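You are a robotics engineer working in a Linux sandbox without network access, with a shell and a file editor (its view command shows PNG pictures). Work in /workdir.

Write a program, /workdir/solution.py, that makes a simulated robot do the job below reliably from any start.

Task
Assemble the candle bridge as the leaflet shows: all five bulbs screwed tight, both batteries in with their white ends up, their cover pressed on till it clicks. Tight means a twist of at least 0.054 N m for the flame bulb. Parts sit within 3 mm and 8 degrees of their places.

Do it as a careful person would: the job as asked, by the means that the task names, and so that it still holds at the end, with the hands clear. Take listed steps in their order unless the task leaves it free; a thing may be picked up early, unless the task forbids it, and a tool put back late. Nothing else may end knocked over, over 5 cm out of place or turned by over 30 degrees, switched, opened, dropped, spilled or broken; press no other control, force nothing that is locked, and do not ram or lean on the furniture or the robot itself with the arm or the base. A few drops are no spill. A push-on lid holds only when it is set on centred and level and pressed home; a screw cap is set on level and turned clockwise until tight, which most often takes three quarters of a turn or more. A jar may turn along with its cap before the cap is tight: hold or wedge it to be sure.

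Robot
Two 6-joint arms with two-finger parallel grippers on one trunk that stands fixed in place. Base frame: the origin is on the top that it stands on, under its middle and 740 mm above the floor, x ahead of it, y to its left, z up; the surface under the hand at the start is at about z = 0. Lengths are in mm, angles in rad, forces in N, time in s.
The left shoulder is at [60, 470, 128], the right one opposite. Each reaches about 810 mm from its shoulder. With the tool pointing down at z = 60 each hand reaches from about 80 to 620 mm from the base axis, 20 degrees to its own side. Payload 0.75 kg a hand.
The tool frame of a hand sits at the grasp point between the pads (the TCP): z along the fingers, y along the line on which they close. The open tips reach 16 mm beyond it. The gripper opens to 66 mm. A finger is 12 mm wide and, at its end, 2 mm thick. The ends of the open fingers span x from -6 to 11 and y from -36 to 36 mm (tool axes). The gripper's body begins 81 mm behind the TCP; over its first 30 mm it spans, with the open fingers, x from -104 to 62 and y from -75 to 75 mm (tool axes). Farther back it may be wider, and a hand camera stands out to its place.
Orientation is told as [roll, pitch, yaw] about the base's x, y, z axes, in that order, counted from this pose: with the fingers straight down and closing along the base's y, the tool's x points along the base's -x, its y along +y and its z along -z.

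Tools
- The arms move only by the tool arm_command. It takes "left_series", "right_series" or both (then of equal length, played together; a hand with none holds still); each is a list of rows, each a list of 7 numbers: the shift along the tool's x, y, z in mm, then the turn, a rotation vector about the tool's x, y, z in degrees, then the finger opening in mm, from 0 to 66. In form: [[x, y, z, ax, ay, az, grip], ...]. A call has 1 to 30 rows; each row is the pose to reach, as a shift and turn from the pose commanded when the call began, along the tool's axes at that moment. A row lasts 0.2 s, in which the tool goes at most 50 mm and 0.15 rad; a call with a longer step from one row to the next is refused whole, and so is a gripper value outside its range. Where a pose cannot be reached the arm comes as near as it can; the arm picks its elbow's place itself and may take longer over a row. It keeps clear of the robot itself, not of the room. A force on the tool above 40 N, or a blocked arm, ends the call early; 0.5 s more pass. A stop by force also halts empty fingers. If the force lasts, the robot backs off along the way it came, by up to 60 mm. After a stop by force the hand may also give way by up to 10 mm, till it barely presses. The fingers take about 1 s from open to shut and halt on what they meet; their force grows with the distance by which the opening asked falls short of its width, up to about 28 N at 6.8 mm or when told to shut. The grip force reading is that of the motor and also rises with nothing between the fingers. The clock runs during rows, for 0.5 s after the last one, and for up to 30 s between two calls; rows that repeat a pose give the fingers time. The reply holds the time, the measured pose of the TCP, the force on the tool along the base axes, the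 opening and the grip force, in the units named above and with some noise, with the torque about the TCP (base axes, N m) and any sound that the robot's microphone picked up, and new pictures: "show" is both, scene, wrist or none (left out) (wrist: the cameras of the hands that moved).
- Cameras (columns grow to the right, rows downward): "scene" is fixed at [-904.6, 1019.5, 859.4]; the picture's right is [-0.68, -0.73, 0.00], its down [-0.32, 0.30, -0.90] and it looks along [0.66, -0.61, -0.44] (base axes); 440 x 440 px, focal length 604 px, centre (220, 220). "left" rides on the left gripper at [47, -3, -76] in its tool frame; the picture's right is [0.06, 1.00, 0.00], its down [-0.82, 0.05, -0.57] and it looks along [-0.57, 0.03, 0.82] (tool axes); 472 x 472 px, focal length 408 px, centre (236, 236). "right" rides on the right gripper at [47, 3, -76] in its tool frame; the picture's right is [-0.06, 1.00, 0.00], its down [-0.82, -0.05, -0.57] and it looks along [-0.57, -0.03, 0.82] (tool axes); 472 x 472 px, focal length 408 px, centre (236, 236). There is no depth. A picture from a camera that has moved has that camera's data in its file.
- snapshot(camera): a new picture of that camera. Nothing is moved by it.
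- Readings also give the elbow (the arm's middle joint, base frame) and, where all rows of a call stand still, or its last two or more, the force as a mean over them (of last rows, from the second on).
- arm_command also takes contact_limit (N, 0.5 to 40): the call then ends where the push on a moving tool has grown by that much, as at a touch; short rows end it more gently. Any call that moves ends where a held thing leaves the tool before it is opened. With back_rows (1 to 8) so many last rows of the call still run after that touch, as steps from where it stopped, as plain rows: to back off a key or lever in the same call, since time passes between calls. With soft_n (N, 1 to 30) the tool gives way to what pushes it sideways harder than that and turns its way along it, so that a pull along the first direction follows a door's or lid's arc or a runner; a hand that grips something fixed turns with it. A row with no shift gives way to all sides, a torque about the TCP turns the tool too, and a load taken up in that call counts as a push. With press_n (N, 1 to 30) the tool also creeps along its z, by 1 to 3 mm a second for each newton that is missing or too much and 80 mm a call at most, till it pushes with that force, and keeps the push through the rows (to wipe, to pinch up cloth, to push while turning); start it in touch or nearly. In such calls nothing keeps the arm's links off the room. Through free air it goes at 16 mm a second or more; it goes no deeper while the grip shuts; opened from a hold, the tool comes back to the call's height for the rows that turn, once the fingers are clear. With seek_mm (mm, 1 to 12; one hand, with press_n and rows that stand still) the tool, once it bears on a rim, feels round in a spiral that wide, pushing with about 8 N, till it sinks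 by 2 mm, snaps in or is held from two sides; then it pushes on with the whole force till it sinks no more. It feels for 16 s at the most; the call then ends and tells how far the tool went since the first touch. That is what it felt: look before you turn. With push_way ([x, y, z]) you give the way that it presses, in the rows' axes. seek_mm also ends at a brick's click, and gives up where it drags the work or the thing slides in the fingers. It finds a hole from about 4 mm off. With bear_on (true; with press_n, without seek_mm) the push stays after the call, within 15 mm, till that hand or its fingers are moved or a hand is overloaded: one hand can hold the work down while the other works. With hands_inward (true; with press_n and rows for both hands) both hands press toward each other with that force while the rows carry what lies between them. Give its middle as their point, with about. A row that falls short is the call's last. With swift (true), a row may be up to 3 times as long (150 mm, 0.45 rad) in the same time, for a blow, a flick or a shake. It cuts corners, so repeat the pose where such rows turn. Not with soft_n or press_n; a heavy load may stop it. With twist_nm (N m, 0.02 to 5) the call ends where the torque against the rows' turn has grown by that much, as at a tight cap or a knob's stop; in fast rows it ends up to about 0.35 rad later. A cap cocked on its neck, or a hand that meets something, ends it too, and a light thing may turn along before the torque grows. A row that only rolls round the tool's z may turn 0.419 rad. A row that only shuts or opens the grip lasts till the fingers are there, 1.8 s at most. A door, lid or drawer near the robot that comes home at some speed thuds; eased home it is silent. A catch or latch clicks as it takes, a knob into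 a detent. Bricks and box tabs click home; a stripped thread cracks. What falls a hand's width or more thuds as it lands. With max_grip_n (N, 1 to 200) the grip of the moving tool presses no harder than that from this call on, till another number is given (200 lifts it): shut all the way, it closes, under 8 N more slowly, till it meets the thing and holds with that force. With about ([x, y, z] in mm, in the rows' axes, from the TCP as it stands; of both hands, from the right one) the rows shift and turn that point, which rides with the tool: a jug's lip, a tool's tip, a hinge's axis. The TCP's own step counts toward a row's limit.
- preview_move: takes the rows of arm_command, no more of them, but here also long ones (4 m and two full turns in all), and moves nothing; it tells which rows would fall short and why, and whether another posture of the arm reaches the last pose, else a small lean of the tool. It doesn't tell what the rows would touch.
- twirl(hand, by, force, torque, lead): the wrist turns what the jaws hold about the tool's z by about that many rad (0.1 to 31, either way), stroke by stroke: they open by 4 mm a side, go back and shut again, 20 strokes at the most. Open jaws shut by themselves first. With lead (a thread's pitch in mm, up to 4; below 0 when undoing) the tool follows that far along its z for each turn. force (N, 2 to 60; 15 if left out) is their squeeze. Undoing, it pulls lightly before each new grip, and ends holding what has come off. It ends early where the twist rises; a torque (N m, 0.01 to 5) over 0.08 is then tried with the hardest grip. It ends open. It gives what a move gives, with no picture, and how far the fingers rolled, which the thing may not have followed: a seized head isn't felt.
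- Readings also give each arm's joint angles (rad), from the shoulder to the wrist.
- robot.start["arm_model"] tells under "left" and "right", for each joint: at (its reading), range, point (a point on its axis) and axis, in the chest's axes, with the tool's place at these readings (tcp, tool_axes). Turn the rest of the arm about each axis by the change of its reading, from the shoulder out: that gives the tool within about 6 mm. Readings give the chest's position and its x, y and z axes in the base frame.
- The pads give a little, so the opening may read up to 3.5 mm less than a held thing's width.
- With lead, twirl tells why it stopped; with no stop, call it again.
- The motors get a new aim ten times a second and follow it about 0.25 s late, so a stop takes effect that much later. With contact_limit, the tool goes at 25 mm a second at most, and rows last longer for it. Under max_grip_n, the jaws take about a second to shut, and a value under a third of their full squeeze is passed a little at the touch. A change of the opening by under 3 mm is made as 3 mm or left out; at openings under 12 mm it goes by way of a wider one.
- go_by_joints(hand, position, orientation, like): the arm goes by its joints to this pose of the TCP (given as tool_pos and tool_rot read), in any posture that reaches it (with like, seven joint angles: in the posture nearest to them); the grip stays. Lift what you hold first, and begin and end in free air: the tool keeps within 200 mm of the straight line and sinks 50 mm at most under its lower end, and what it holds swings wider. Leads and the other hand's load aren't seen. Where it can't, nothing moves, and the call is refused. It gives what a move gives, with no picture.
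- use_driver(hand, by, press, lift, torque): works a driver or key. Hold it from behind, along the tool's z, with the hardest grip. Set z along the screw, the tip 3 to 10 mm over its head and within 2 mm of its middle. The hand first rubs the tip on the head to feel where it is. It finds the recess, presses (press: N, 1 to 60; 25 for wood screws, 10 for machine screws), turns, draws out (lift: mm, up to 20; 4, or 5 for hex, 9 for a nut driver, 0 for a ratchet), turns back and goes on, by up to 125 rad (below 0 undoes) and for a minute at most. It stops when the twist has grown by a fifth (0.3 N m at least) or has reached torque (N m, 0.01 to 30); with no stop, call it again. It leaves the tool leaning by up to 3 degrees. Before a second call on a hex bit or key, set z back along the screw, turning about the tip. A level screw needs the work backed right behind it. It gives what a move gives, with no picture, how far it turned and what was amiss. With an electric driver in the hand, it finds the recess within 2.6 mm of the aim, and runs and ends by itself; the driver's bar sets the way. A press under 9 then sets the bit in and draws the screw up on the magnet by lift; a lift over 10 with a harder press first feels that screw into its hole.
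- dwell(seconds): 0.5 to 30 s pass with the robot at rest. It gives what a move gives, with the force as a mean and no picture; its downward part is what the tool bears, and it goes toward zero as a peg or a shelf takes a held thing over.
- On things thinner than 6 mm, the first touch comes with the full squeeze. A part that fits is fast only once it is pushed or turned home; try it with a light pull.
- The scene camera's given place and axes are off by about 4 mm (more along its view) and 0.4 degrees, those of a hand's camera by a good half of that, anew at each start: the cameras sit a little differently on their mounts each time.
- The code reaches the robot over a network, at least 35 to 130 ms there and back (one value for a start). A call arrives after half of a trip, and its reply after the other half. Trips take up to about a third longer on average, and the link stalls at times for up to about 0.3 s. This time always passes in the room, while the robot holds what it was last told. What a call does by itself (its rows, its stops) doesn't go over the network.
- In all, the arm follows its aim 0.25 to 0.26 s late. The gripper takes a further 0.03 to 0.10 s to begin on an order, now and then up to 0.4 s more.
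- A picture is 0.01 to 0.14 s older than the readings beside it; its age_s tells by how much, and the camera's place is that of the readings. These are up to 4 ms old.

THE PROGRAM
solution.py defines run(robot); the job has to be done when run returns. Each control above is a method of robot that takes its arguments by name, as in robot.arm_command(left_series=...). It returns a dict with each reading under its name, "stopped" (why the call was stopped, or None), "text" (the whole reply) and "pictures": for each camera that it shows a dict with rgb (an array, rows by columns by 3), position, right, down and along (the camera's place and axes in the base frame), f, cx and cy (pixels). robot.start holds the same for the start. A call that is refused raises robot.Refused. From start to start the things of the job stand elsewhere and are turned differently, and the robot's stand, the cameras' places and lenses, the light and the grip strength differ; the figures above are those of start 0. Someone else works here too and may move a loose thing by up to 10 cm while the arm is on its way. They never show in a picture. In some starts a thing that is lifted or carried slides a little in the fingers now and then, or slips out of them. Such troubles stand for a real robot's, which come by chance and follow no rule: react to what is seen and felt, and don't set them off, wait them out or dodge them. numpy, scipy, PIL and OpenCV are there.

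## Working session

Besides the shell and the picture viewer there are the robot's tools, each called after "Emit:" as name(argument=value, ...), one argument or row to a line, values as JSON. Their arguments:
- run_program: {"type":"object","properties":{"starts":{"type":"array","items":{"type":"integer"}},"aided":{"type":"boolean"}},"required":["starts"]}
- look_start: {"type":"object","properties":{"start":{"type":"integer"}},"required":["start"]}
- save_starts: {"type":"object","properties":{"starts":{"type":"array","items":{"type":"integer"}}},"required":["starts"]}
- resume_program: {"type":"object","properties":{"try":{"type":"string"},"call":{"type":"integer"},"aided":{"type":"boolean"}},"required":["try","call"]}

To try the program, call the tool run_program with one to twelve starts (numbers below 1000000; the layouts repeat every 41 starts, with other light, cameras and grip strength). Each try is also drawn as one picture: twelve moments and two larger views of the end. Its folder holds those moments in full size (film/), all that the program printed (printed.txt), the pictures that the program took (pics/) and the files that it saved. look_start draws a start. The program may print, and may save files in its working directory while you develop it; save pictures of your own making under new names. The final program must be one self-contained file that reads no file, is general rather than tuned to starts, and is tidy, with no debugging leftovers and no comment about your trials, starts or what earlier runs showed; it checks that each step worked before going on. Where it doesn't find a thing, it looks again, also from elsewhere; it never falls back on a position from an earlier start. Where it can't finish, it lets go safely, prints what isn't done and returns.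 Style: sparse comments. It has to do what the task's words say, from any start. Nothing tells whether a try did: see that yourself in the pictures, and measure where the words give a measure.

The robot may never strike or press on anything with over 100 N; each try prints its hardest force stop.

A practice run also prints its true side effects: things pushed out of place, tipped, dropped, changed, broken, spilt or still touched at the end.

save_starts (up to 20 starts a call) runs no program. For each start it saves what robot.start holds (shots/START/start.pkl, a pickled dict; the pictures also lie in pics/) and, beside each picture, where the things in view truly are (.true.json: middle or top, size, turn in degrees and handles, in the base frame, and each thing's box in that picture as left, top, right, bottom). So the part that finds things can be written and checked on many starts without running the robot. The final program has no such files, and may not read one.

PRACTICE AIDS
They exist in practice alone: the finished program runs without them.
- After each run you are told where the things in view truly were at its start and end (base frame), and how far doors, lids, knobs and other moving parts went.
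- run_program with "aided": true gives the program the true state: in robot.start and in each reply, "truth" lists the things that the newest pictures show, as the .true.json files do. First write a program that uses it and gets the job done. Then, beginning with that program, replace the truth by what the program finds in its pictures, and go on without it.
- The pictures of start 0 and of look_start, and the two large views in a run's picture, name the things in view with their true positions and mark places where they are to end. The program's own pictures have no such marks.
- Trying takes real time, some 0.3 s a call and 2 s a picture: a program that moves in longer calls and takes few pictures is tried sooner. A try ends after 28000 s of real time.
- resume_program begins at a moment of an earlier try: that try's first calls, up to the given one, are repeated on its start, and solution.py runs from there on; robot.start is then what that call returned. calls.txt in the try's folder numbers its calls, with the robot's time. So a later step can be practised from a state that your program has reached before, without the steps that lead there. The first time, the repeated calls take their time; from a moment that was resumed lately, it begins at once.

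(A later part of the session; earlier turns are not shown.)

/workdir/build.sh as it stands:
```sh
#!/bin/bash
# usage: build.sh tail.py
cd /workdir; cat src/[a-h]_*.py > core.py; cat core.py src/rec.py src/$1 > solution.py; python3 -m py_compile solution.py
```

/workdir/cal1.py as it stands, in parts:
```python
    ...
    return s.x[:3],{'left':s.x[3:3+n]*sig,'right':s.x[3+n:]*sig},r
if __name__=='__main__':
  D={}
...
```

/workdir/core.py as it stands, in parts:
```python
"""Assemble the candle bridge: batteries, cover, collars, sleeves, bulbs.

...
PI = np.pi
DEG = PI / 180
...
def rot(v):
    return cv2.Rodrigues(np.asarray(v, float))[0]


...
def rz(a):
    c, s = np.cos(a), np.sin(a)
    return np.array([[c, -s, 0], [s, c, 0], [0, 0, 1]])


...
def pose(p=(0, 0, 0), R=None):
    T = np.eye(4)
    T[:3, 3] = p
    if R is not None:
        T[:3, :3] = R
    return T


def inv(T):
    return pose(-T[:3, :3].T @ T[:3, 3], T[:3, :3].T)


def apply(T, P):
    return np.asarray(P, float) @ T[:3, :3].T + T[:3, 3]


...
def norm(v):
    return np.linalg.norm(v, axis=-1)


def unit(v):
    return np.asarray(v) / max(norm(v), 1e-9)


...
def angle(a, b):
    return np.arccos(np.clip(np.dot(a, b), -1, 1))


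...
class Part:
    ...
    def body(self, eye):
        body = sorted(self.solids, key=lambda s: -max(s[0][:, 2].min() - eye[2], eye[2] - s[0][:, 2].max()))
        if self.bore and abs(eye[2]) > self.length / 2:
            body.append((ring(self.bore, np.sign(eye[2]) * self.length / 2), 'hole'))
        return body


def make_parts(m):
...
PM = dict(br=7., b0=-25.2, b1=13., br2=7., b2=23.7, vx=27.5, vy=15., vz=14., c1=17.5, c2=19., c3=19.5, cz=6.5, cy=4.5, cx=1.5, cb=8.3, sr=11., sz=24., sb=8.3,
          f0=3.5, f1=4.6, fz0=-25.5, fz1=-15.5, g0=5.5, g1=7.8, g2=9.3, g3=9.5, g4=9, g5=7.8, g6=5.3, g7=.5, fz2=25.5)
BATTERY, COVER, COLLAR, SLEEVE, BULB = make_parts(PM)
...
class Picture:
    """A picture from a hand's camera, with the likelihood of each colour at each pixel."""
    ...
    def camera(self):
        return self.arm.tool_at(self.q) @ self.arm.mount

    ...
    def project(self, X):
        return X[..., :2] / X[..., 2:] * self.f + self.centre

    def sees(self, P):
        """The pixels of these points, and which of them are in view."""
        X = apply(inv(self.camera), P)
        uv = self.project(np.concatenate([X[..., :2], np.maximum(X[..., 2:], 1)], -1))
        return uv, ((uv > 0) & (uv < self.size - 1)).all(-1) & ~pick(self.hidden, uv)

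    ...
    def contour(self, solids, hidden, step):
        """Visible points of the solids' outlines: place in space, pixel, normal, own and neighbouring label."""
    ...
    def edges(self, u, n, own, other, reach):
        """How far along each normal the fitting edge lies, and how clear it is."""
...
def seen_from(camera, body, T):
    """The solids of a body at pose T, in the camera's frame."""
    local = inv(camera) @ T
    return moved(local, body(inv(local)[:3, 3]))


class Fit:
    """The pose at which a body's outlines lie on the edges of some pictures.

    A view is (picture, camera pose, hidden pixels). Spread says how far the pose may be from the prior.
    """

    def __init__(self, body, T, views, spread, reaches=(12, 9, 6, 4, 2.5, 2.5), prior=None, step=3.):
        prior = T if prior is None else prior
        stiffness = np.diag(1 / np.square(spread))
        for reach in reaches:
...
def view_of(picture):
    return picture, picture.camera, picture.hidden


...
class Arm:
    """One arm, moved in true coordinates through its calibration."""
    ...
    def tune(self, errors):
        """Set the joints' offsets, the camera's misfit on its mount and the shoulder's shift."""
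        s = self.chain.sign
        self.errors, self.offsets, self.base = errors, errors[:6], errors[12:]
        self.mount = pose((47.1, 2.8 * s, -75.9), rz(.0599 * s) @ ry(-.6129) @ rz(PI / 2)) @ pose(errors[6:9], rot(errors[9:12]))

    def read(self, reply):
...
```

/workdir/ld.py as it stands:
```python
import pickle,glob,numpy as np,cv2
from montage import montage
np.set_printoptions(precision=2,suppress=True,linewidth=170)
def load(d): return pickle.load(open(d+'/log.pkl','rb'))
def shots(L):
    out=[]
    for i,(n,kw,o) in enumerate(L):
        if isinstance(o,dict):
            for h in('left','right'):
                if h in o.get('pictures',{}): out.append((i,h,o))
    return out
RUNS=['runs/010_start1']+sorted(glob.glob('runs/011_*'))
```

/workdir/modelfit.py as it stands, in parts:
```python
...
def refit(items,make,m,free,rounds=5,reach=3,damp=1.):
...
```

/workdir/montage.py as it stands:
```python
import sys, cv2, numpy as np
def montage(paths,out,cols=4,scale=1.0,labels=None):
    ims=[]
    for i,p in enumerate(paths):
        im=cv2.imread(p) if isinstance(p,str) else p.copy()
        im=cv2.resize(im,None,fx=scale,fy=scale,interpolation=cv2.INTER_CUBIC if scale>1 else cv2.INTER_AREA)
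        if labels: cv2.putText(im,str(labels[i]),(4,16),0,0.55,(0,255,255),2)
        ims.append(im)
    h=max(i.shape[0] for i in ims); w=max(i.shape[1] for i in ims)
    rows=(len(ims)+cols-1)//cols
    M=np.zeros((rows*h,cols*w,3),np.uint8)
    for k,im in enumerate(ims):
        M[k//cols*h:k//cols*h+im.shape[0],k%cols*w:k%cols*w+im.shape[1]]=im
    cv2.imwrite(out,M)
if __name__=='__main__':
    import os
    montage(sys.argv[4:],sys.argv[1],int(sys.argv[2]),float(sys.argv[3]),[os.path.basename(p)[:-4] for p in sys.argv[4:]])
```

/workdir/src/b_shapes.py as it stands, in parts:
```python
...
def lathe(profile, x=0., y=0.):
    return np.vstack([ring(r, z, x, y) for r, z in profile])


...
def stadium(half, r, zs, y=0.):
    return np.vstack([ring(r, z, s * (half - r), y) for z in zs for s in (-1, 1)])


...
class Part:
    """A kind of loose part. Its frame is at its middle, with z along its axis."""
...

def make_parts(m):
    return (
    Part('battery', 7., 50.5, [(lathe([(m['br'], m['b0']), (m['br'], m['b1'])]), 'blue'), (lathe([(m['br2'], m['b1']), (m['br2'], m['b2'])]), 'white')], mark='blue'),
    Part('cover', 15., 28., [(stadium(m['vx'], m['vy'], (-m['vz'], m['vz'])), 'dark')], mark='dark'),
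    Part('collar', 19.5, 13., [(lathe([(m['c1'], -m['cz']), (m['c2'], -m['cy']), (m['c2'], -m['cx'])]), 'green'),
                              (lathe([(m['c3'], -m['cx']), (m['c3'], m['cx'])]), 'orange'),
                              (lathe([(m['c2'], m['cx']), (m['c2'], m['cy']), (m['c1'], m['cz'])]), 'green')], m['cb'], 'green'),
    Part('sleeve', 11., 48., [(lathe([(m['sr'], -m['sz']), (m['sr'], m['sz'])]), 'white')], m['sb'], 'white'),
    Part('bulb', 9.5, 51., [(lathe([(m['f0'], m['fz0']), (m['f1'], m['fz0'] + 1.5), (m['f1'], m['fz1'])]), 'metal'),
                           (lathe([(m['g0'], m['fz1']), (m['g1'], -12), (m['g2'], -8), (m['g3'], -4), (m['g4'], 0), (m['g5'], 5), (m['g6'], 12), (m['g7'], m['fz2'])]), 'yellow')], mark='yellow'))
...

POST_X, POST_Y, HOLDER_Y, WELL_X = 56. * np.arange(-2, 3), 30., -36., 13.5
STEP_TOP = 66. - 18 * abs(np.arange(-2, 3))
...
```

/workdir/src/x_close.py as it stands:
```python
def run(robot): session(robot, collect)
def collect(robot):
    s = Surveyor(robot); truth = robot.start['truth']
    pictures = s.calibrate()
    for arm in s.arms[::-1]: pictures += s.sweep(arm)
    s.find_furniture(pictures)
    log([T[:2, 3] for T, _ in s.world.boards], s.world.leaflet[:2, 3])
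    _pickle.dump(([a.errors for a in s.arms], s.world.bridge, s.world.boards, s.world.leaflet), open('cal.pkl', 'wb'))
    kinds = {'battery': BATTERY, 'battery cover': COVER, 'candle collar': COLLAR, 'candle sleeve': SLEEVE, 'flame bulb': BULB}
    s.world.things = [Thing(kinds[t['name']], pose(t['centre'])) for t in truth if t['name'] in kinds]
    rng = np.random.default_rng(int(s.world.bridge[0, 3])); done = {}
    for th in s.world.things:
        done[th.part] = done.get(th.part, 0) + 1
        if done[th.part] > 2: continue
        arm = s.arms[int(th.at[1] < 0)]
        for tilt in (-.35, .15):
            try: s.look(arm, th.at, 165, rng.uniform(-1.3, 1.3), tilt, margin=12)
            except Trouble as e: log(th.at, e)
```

```bash
cd /workdir; cat > ds.py <<'E'
from ld import *
from core import *
import core
class R:
    def __init__(s,o): s.start=o
KINDS={'battery':BATTERY,'battery cover':COVER,'candle collar':COLLAR,'candle sleeve':SLEEVE,'flame bulb':BULB}
CR=['runs/013_start13']+sorted(glob.glob('runs/014_*'))
def overlay(p,solids,s=1,hidden=None,im=None):
    if im is None: im=cv2.resize(p.rgb[:,:,::-1].astype(np.uint8),None,fx=s,fy=s,interpolation=cv2.INTER_CUBIC)
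    X,u,n,own,other=p.contour(solids,p.hidden if hidden is None else hidden,3)
    if len(u):
      sh,cl=p.edges(u,n,own,other,2.5)
      for a,e,c in zip(u,sh,cl): cv2.circle(im,tuple(np.int32((a*s+(s-1)/2)*16)),14,(0,255,0) if abs(e)<.8 and c>.15 else (255,0,255),-1,16,4)
    return im
def crop(p,body,T,s=3,r=70,camera=None,hidden=None):
    c=p.camera if camera is None else camera
    im=overlay(p,seen_from(c,body,T),s,hidden); u=np.clip(p.project(apply(inv(c),T[:3,3])),r,471-r).astype(int)*s
    return im[u[1]-r*s:u[1]+r*s,u[0]-r*s:u[0]+r*s]
def run_data(d,first=1,last=None):
    L=load(d); er,B,boards,leaf=pickle.load(open(d+'/cal.pkl','rb'))[:4]
    arms={h:Arm(R(L[0][2]),h) for h in('left','right')}
    for a,e in zip(arms.values(),er): a.tune(e); a.calibrated=True
    P=[]
    for i,h,o in shots(L)[2:][first-1:last]:
        arms[h].read(o); p=Picture(arms[h],o['pictures'][h]); p.i=i; P.append(p)
    tr={}
    for n,kw,o in L:
        if isinstance(o,dict):
            for t in o.get('truth',[]): tr[t['name'],tuple(t['centre'])]=t
    tr=list(tr.values()); tb=[t for t in tr if t['name']=='candle bridge']
    off=np.r_[B[:2,3]-tb[0]['centre'][:2],0] if tb else np.zeros(3)
    return P,tr,off,B,boards,leaf
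def guesses(t,off):
    c=np.array(t['centre'])+off; Z=rz(t['yaw']*DEG)
    if t['tilt']<3: return [pose(c,Z if t['name']!='battery cover' else Z@rz(a)) for a in ((0,PI/2) if t['name']=='battery cover' else (0,))]
    return [pose(c,Z@rz(b)@rot(np.array([np.cos(a),np.sin(a),0])*t['tilt']*DEG)) for a in np.arange(4)*PI/2 for b in ((0,PI/2) if t['name']=='battery cover' else (0,))]
def near_views(P,T,n=5,far=420):
    V=[p for p in P if p.sees(T[:3,3])[1] and norm(p.camera[:3,3]-T[:3,3])<far]
    return sorted(V,key=lambda p:norm(p.camera[:3,3]-T[:3,3]))[:n]
if __name__=='__main__':
    out={}
    for d in CR:
        P,tr,off,B,boards,leaf=run_data(d); row=[]
        for t in tr:
            if t['name'] not in KINDS: continue
            part=KINDS[t['name']]; G=guesses(t,off); V=near_views(P,G[0])
            if not V: continue
            sp=[4,4,1,.01,.01,.1] if t['tilt']<3 else [4,4,1,.1,.1,.1]
            f=max([Fit(part.body,g,[view_of(p) for p in V],sp) for g in G],key=lambda f:f.score)
            row.append((t,f.pose,f.score))
        out[d]=row
        print(d,len(row),' '.join('%s%d:%.2f'%(KINDS[t['name']].name[:3],t['tilt'],s) for t,T,s in row))
        print('   ',[t for t in tr if t['name']=='battery cover'][:1],sorted({t['name'] for t in tr}-set(KINDS)))
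    pickle.dump(out,open('ds.pkl','wb'))
E
python3 ds.py
```

```text
runs/013_start13 18 col0:0.55 sle0:0.63 sle0:0.52 col0:0.58 sle0:0.66 col0:0.58 sle0:0.61 bat90:0.74 bat0:0.57 bul0:0.63 bul0:0.58 bul0:0.52 bul0:0.45 bul0:0.55 cov0:0.69 col0:0.61 col20:0.80 sle90:0.84
    [{'name': 'battery cover', 'centre': [358.0, -436.0, 22.0], 'size': [55.0, 30.0, 28.0], 'yaw': 42.0, 'tilt': 0, 'foot_top_z': [8.0, 37.0]}] ['candle bridge']
runs/014_start1 17 col0:0.56 sle0:0.69 sle90:0.77 col0:0.66 sle0:0.70 col0:0.65 sle0:0.72 col23:0.76 sle0:0.79 bat0:0.67 bat0:0.66 bul0:0.53 bul0:0.60 bul0:0.51 bul0:0.59 bul0:0.53 col0:0.64
    [] ['candle bridge']
runs/014_start20 18 col0:0.69 sle0:0.87 col0:0.65 sle0:0.86 col0:0.74 sle0:0.84 col0:0.75 sle90:0.81 bat90:0.53 bat0:0.54 bul0:0.45 bul0:0.51 bul0:0.47 bul0:0.55 bul0:0.54 col28:0.79 sle0:0.86 cov15:0.65
    [{'name': 'battery cover', 'centre': [542.0, -259.0, 20.0], 'size': [55.0, 30.0, 28.0], 'yaw': -51.0, 'tilt': 15, 'foot_top_z': [-1.0, 41.0]}] ['candle bridge']
runs/014_start4 16 sle0:0.73 col0:0.66 sle90:0.74 col17:0.64 sle0:0.75 col0:0.58 sle0:0.71 col0:0.64 sle0:0.71 bat0:0.66 bat0:0.65 bul0:0.56 bul0:0.50 bul0:0.69 bul0:0.68 col0:0.71
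    [] ['candle bridge']
runs/014_start6 18 col0:0.24 sle0:0.71 col17:0.61 sle0:0.79 sle0:0.74 sle0:0.78 col0:0.60 sle0:0.72 bat0:0.63 bat0:0.70 bul0:0.62 bul0:0.61 bul0:0.53 bul0:0.66 bul0:0.58 col0:0.55 col0:0.66 col0:0.34
    [] ['candle bridge']
runs/014_start7 17 sle0:0.87 col0:0.64 sle90:0.78 sle0:0.89 col25:0.63 sle0:0.88 col0:0.71 sle0:0.84 bat0:0.63 bat0:0.64 bul0:0.51 bul92:0.59 bul0:0.61 bul0:0.60 bul0:0.66 col0:0.84 col17:0.78
    [] ['candle bridge']
runs/014_start9 18 sle0:0.88 col0:0.71 sle0:0.91 col0:0.72 sle0:0.90 col20:0.83 sle0:0.90 col17:0.79 sle0:0.88 bat0:0.58 bat0:0.62 bul0:0.56 bul0:0.55 bul0:0.51 cov0:0.67 bul0:0.58 bul0:0.51 col0:0.80
    [{'name': 'battery cover', 'centre': [231.0, -476.0, 22.0], 'size': [55.0, 30.0, 28.0], 'yaw': 58.0, 'tilt': 0, 'foot_top_z': [8.0, 37.0]}] ['candle bridge']
```

```bash
cd /workdir; sed -i '1s/.*/from ds import */' modelfit.py; cat > t.py <<'E'
from modelfit import *
D=pickle.load(open('ds.pkl','rb')); items=[]
for d in CR:
    P,tr,off,B,boards,leaf=run_data(d,29)
    for t,T,s in D[d]:
        k=['battery','battery cover','candle collar','candle sleeve','flame bulb'].index(t['name'])
        for p in near_views(P,T,3,230 if k!=1 else 400):
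            p.tone=None
            items.append(dict(views=[view_of(p)],T=T,prior=T,spread=np.array([.5,.5,.5]+[.004 if t['tilt']<3 else .03]*2+[.03])/3,k=k,min=.4,reaches=(5,4,3)))
print([sum(I['k']==k for I in items) for k in range(5)])
m=dict(PM); make=lambda m:(lambda ps:(lambda eye,I:ps[I['k']].body(eye)))(make_parts(m))
import io,contextlib
keys=[['br','b0','b1','br2','b2'],['vx','vy','vz'],['c1','c2','c3','cz','cy','cx','cb'],['sr','sz','sb'],[k for k in m if k[0] in 'fg']]
ims=[]
for k in range(5):
    its=[I for I in items if I['k']==k]
    with contextlib.redirect_stdout(io.StringIO()) as f: m=refit(its,make,m,keys[k],7,2.5)
    print(*f.getvalue().splitlines()[-2:],sep='\n')
    for I in its[::max(1,len(its)//4)][:4]: ims.append(crop(I['views'][0][0],make_parts(m)[k].body,I['T'],2,80))
montage(ims,'v/a.png',6,.95)
pickle.dump(m,open('pm.pkl','wb'))
E
python3 t.py
```

```text
[33, 7, 48, 54, 58]
0.82 {'br': 6.92, 'b0': -24.56, 'b1': 10.76, 'br2': 7.03, 'b2': 23.69}
sd [0.02 0.09 0.06 0.01 0.05]
0.85 {'vx': 27.73, 'vy': 15.06, 'vz': 14.14}
sd [0.05 0.05 0.07]
0.82 {'c1': 18.1, 'c2': 19.45, 'c3': 19.68, 'cz': 6.13, 'cy': 4.27, 'cx': 1.53, 'cb': 8.24}
sd [0.09 0.02 0.04 0.08 0.05 0.04 0.01]
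0.9 {'sr': 11.07, 'sz': 24.07, 'sb': 8.28}
sd [0.01 0.02 0.01]
0.71 {'f0': 3.96, 'f1': 4.63, 'fz0': -25.52, 'fz1': -15.72, 'g0': 4.38, 'g1': 8.95, 'g2': 9.59, 'g3': 9.43, 'g4': 9.55, 'g5': 8.06, 'g6': 5.24, 'g7': 1.02, 'fz2': 24.1}
sd [0.14 0.06 0.18 0.29 0.75 0.04 0.03 1.   0.02 0.03 1.   0.06 0.15]
```

View /workdir/v/a.png

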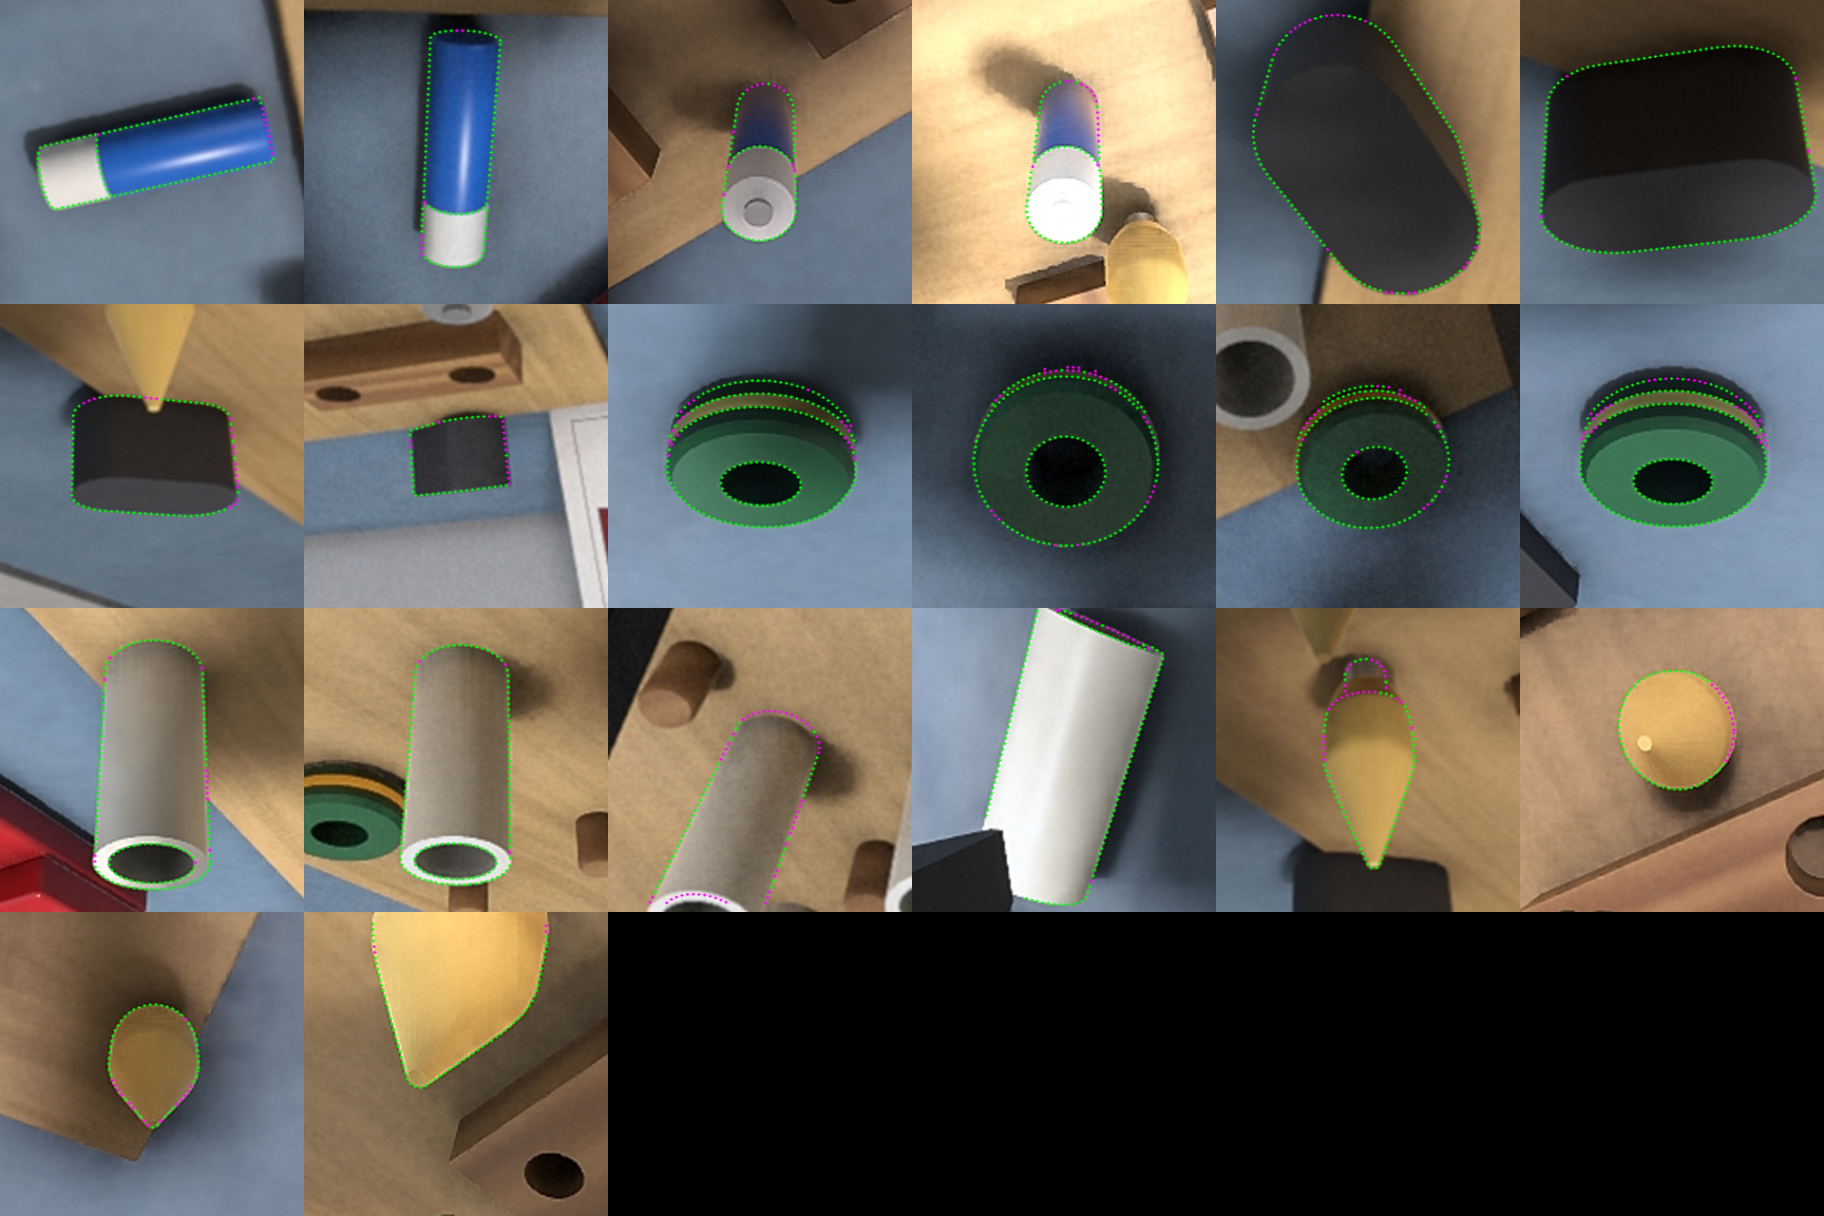

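```bash
cd /workdir; python3 - <<'E'
import re
s=open('src/b_shapes.py').read()
a=s.index("def make_parts"); b=s.index("POST_X, POST_Y")
s=s[:a]+'''BATTERY = Part('battery', 7., 50.5, [(lathe([(6.95, -25), (6.95, 10.7)]), 'blue'), (lathe([(7, 10.7), (7, 23.7)]), 'white')], mark='blue')
COVER = Part('cover', 15., 28.4, [(stadium(27.7, 15.05, (-14.2, 14.2)), 'dark')], mark='dark')
COLLAR = Part('collar', 19.6, 12.8, [(lathe([(18, -6.4), (19.45, -4.4), (19.45, -1.5)]), 'green'),
                                     (lathe([(19.65, -1.5), (19.65, 1.5)]), 'orange'),
                                     (lathe([(19.45, 1.5), (19.45, 4.4), (18, 6.4)]), 'green')], 8.25, 'green')
SLEEVE = Part('sleeve', 11., 48., [(lathe([(11.05, -24), (11.05, 24)]), 'white')], 8.27, 'white')
def make_bulb(m):
    return Part('bulb', 9.5, 51., [(lathe([(m['f0'], m['fz0']), (m['f1'], m['fz0'] + 1.5), (m['f1'], m['fz1'])]), 'metal'),
                           (lathe([(m['g0'], m['fz1']), (m['g1'], m['h1']), (m['g2'], m['h2']), (m['g4'], m['h4']), (m['g5'], m['h5']), (m['g7'], m['fz2'])]), 'yellow')], mark='yellow')
PM = dict(f0=3.9, f1=4.6, fz0=-25.5, fz1=-16.5, g0=5.5, g1=8.3, h1=-11, g2=9.5, h2=-6, g4=9.5, h4=0, g5=7, h5=9, g7=1, fz2=25.5)
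BULB = make_bulb(PM)

'''+s[b:]
open('src/b_shapes.py','w').write(s)
E
./build.sh x_close.py; cat > t.py <<'E'
from modelfit import *
D=pickle.load(open('ds.pkl','rb')); items=[]
for d in CR:
    P,tr,off,B,boards,leaf=run_data(d,15)
    for t,T,s in D[d]:
        if t['name']!='flame bulb': continue
        if t['tilt']<3: T=pose((T[0,3],T[1,3],33.5 if t['centre'][2]>30 else 25.5))
        for p in near_views(P,T,4,330):
            a=angle(unit(p.camera[:3,3]-T[:3,3]),T[:3,2])
            if a<.65: continue
            p.tone=None
            items.append(dict(views=[view_of(p)],T=T,prior=T,spread=np.array([.7,.7,.4]+[.002 if t['tilt']<3 else .03]*2+[.03])/3,min=.4,reaches=(5,4,3),key=norm(p.camera[:3,3]-T[:3,3])/np.sin(a)))
items.sort(key=lambda I:I['key']); items=items[:50]; print([int(I['key']) for I in items])
m=dict(PM); make=lambda m:(lambda b:(lambda eye,I:b.body(eye)))(make_bulb(m))
import io,contextlib
with contextlib.redirect_stdout(io.StringIO()) as f: m=refit(items,make,m,list(m),10,2.5,damp=3)
print(*f.getvalue().splitlines()[-2:],sep='\n')
montage([crop(I['views'][0][0],make_bulb(m).body,I['T'],3,70) for I in items[:8]],'v/a.png',4,1)
E
python3 t.py
```

```text
[163, 176, 187, 191, 192, 197, 198, 199, 199, 200, 200, 201, 201, 201, 201, 202, 204, 205, 206, 206, 208, 209, 213, 224, 245, 263, 267, 269, 271, 277, 286, 287, 289, 291, 295, 297, 298, 301, 301, 302, 305, 310, 339, 340]
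0.77 {'f0': 3.52, 'f1': 4.47, 'fz0': -25.2, 'fz1': -16.52, 'g0': 6.76, 'g1': 9.13, 'h1': -10.2, 'g2': 9.34, 'h2': -6.86, 'g4': 9.41, 'h4': 2.49, 'g5': 7.61, 'h5': 7.7, 'g7': 1.02, 'fz2': 25.43}
sd [0.16 0.06 0.17 0.12 0.09 0.09 0.3  0.05 0.55 0.05 0.23 0.19 0.53 0.08 0.16]
```

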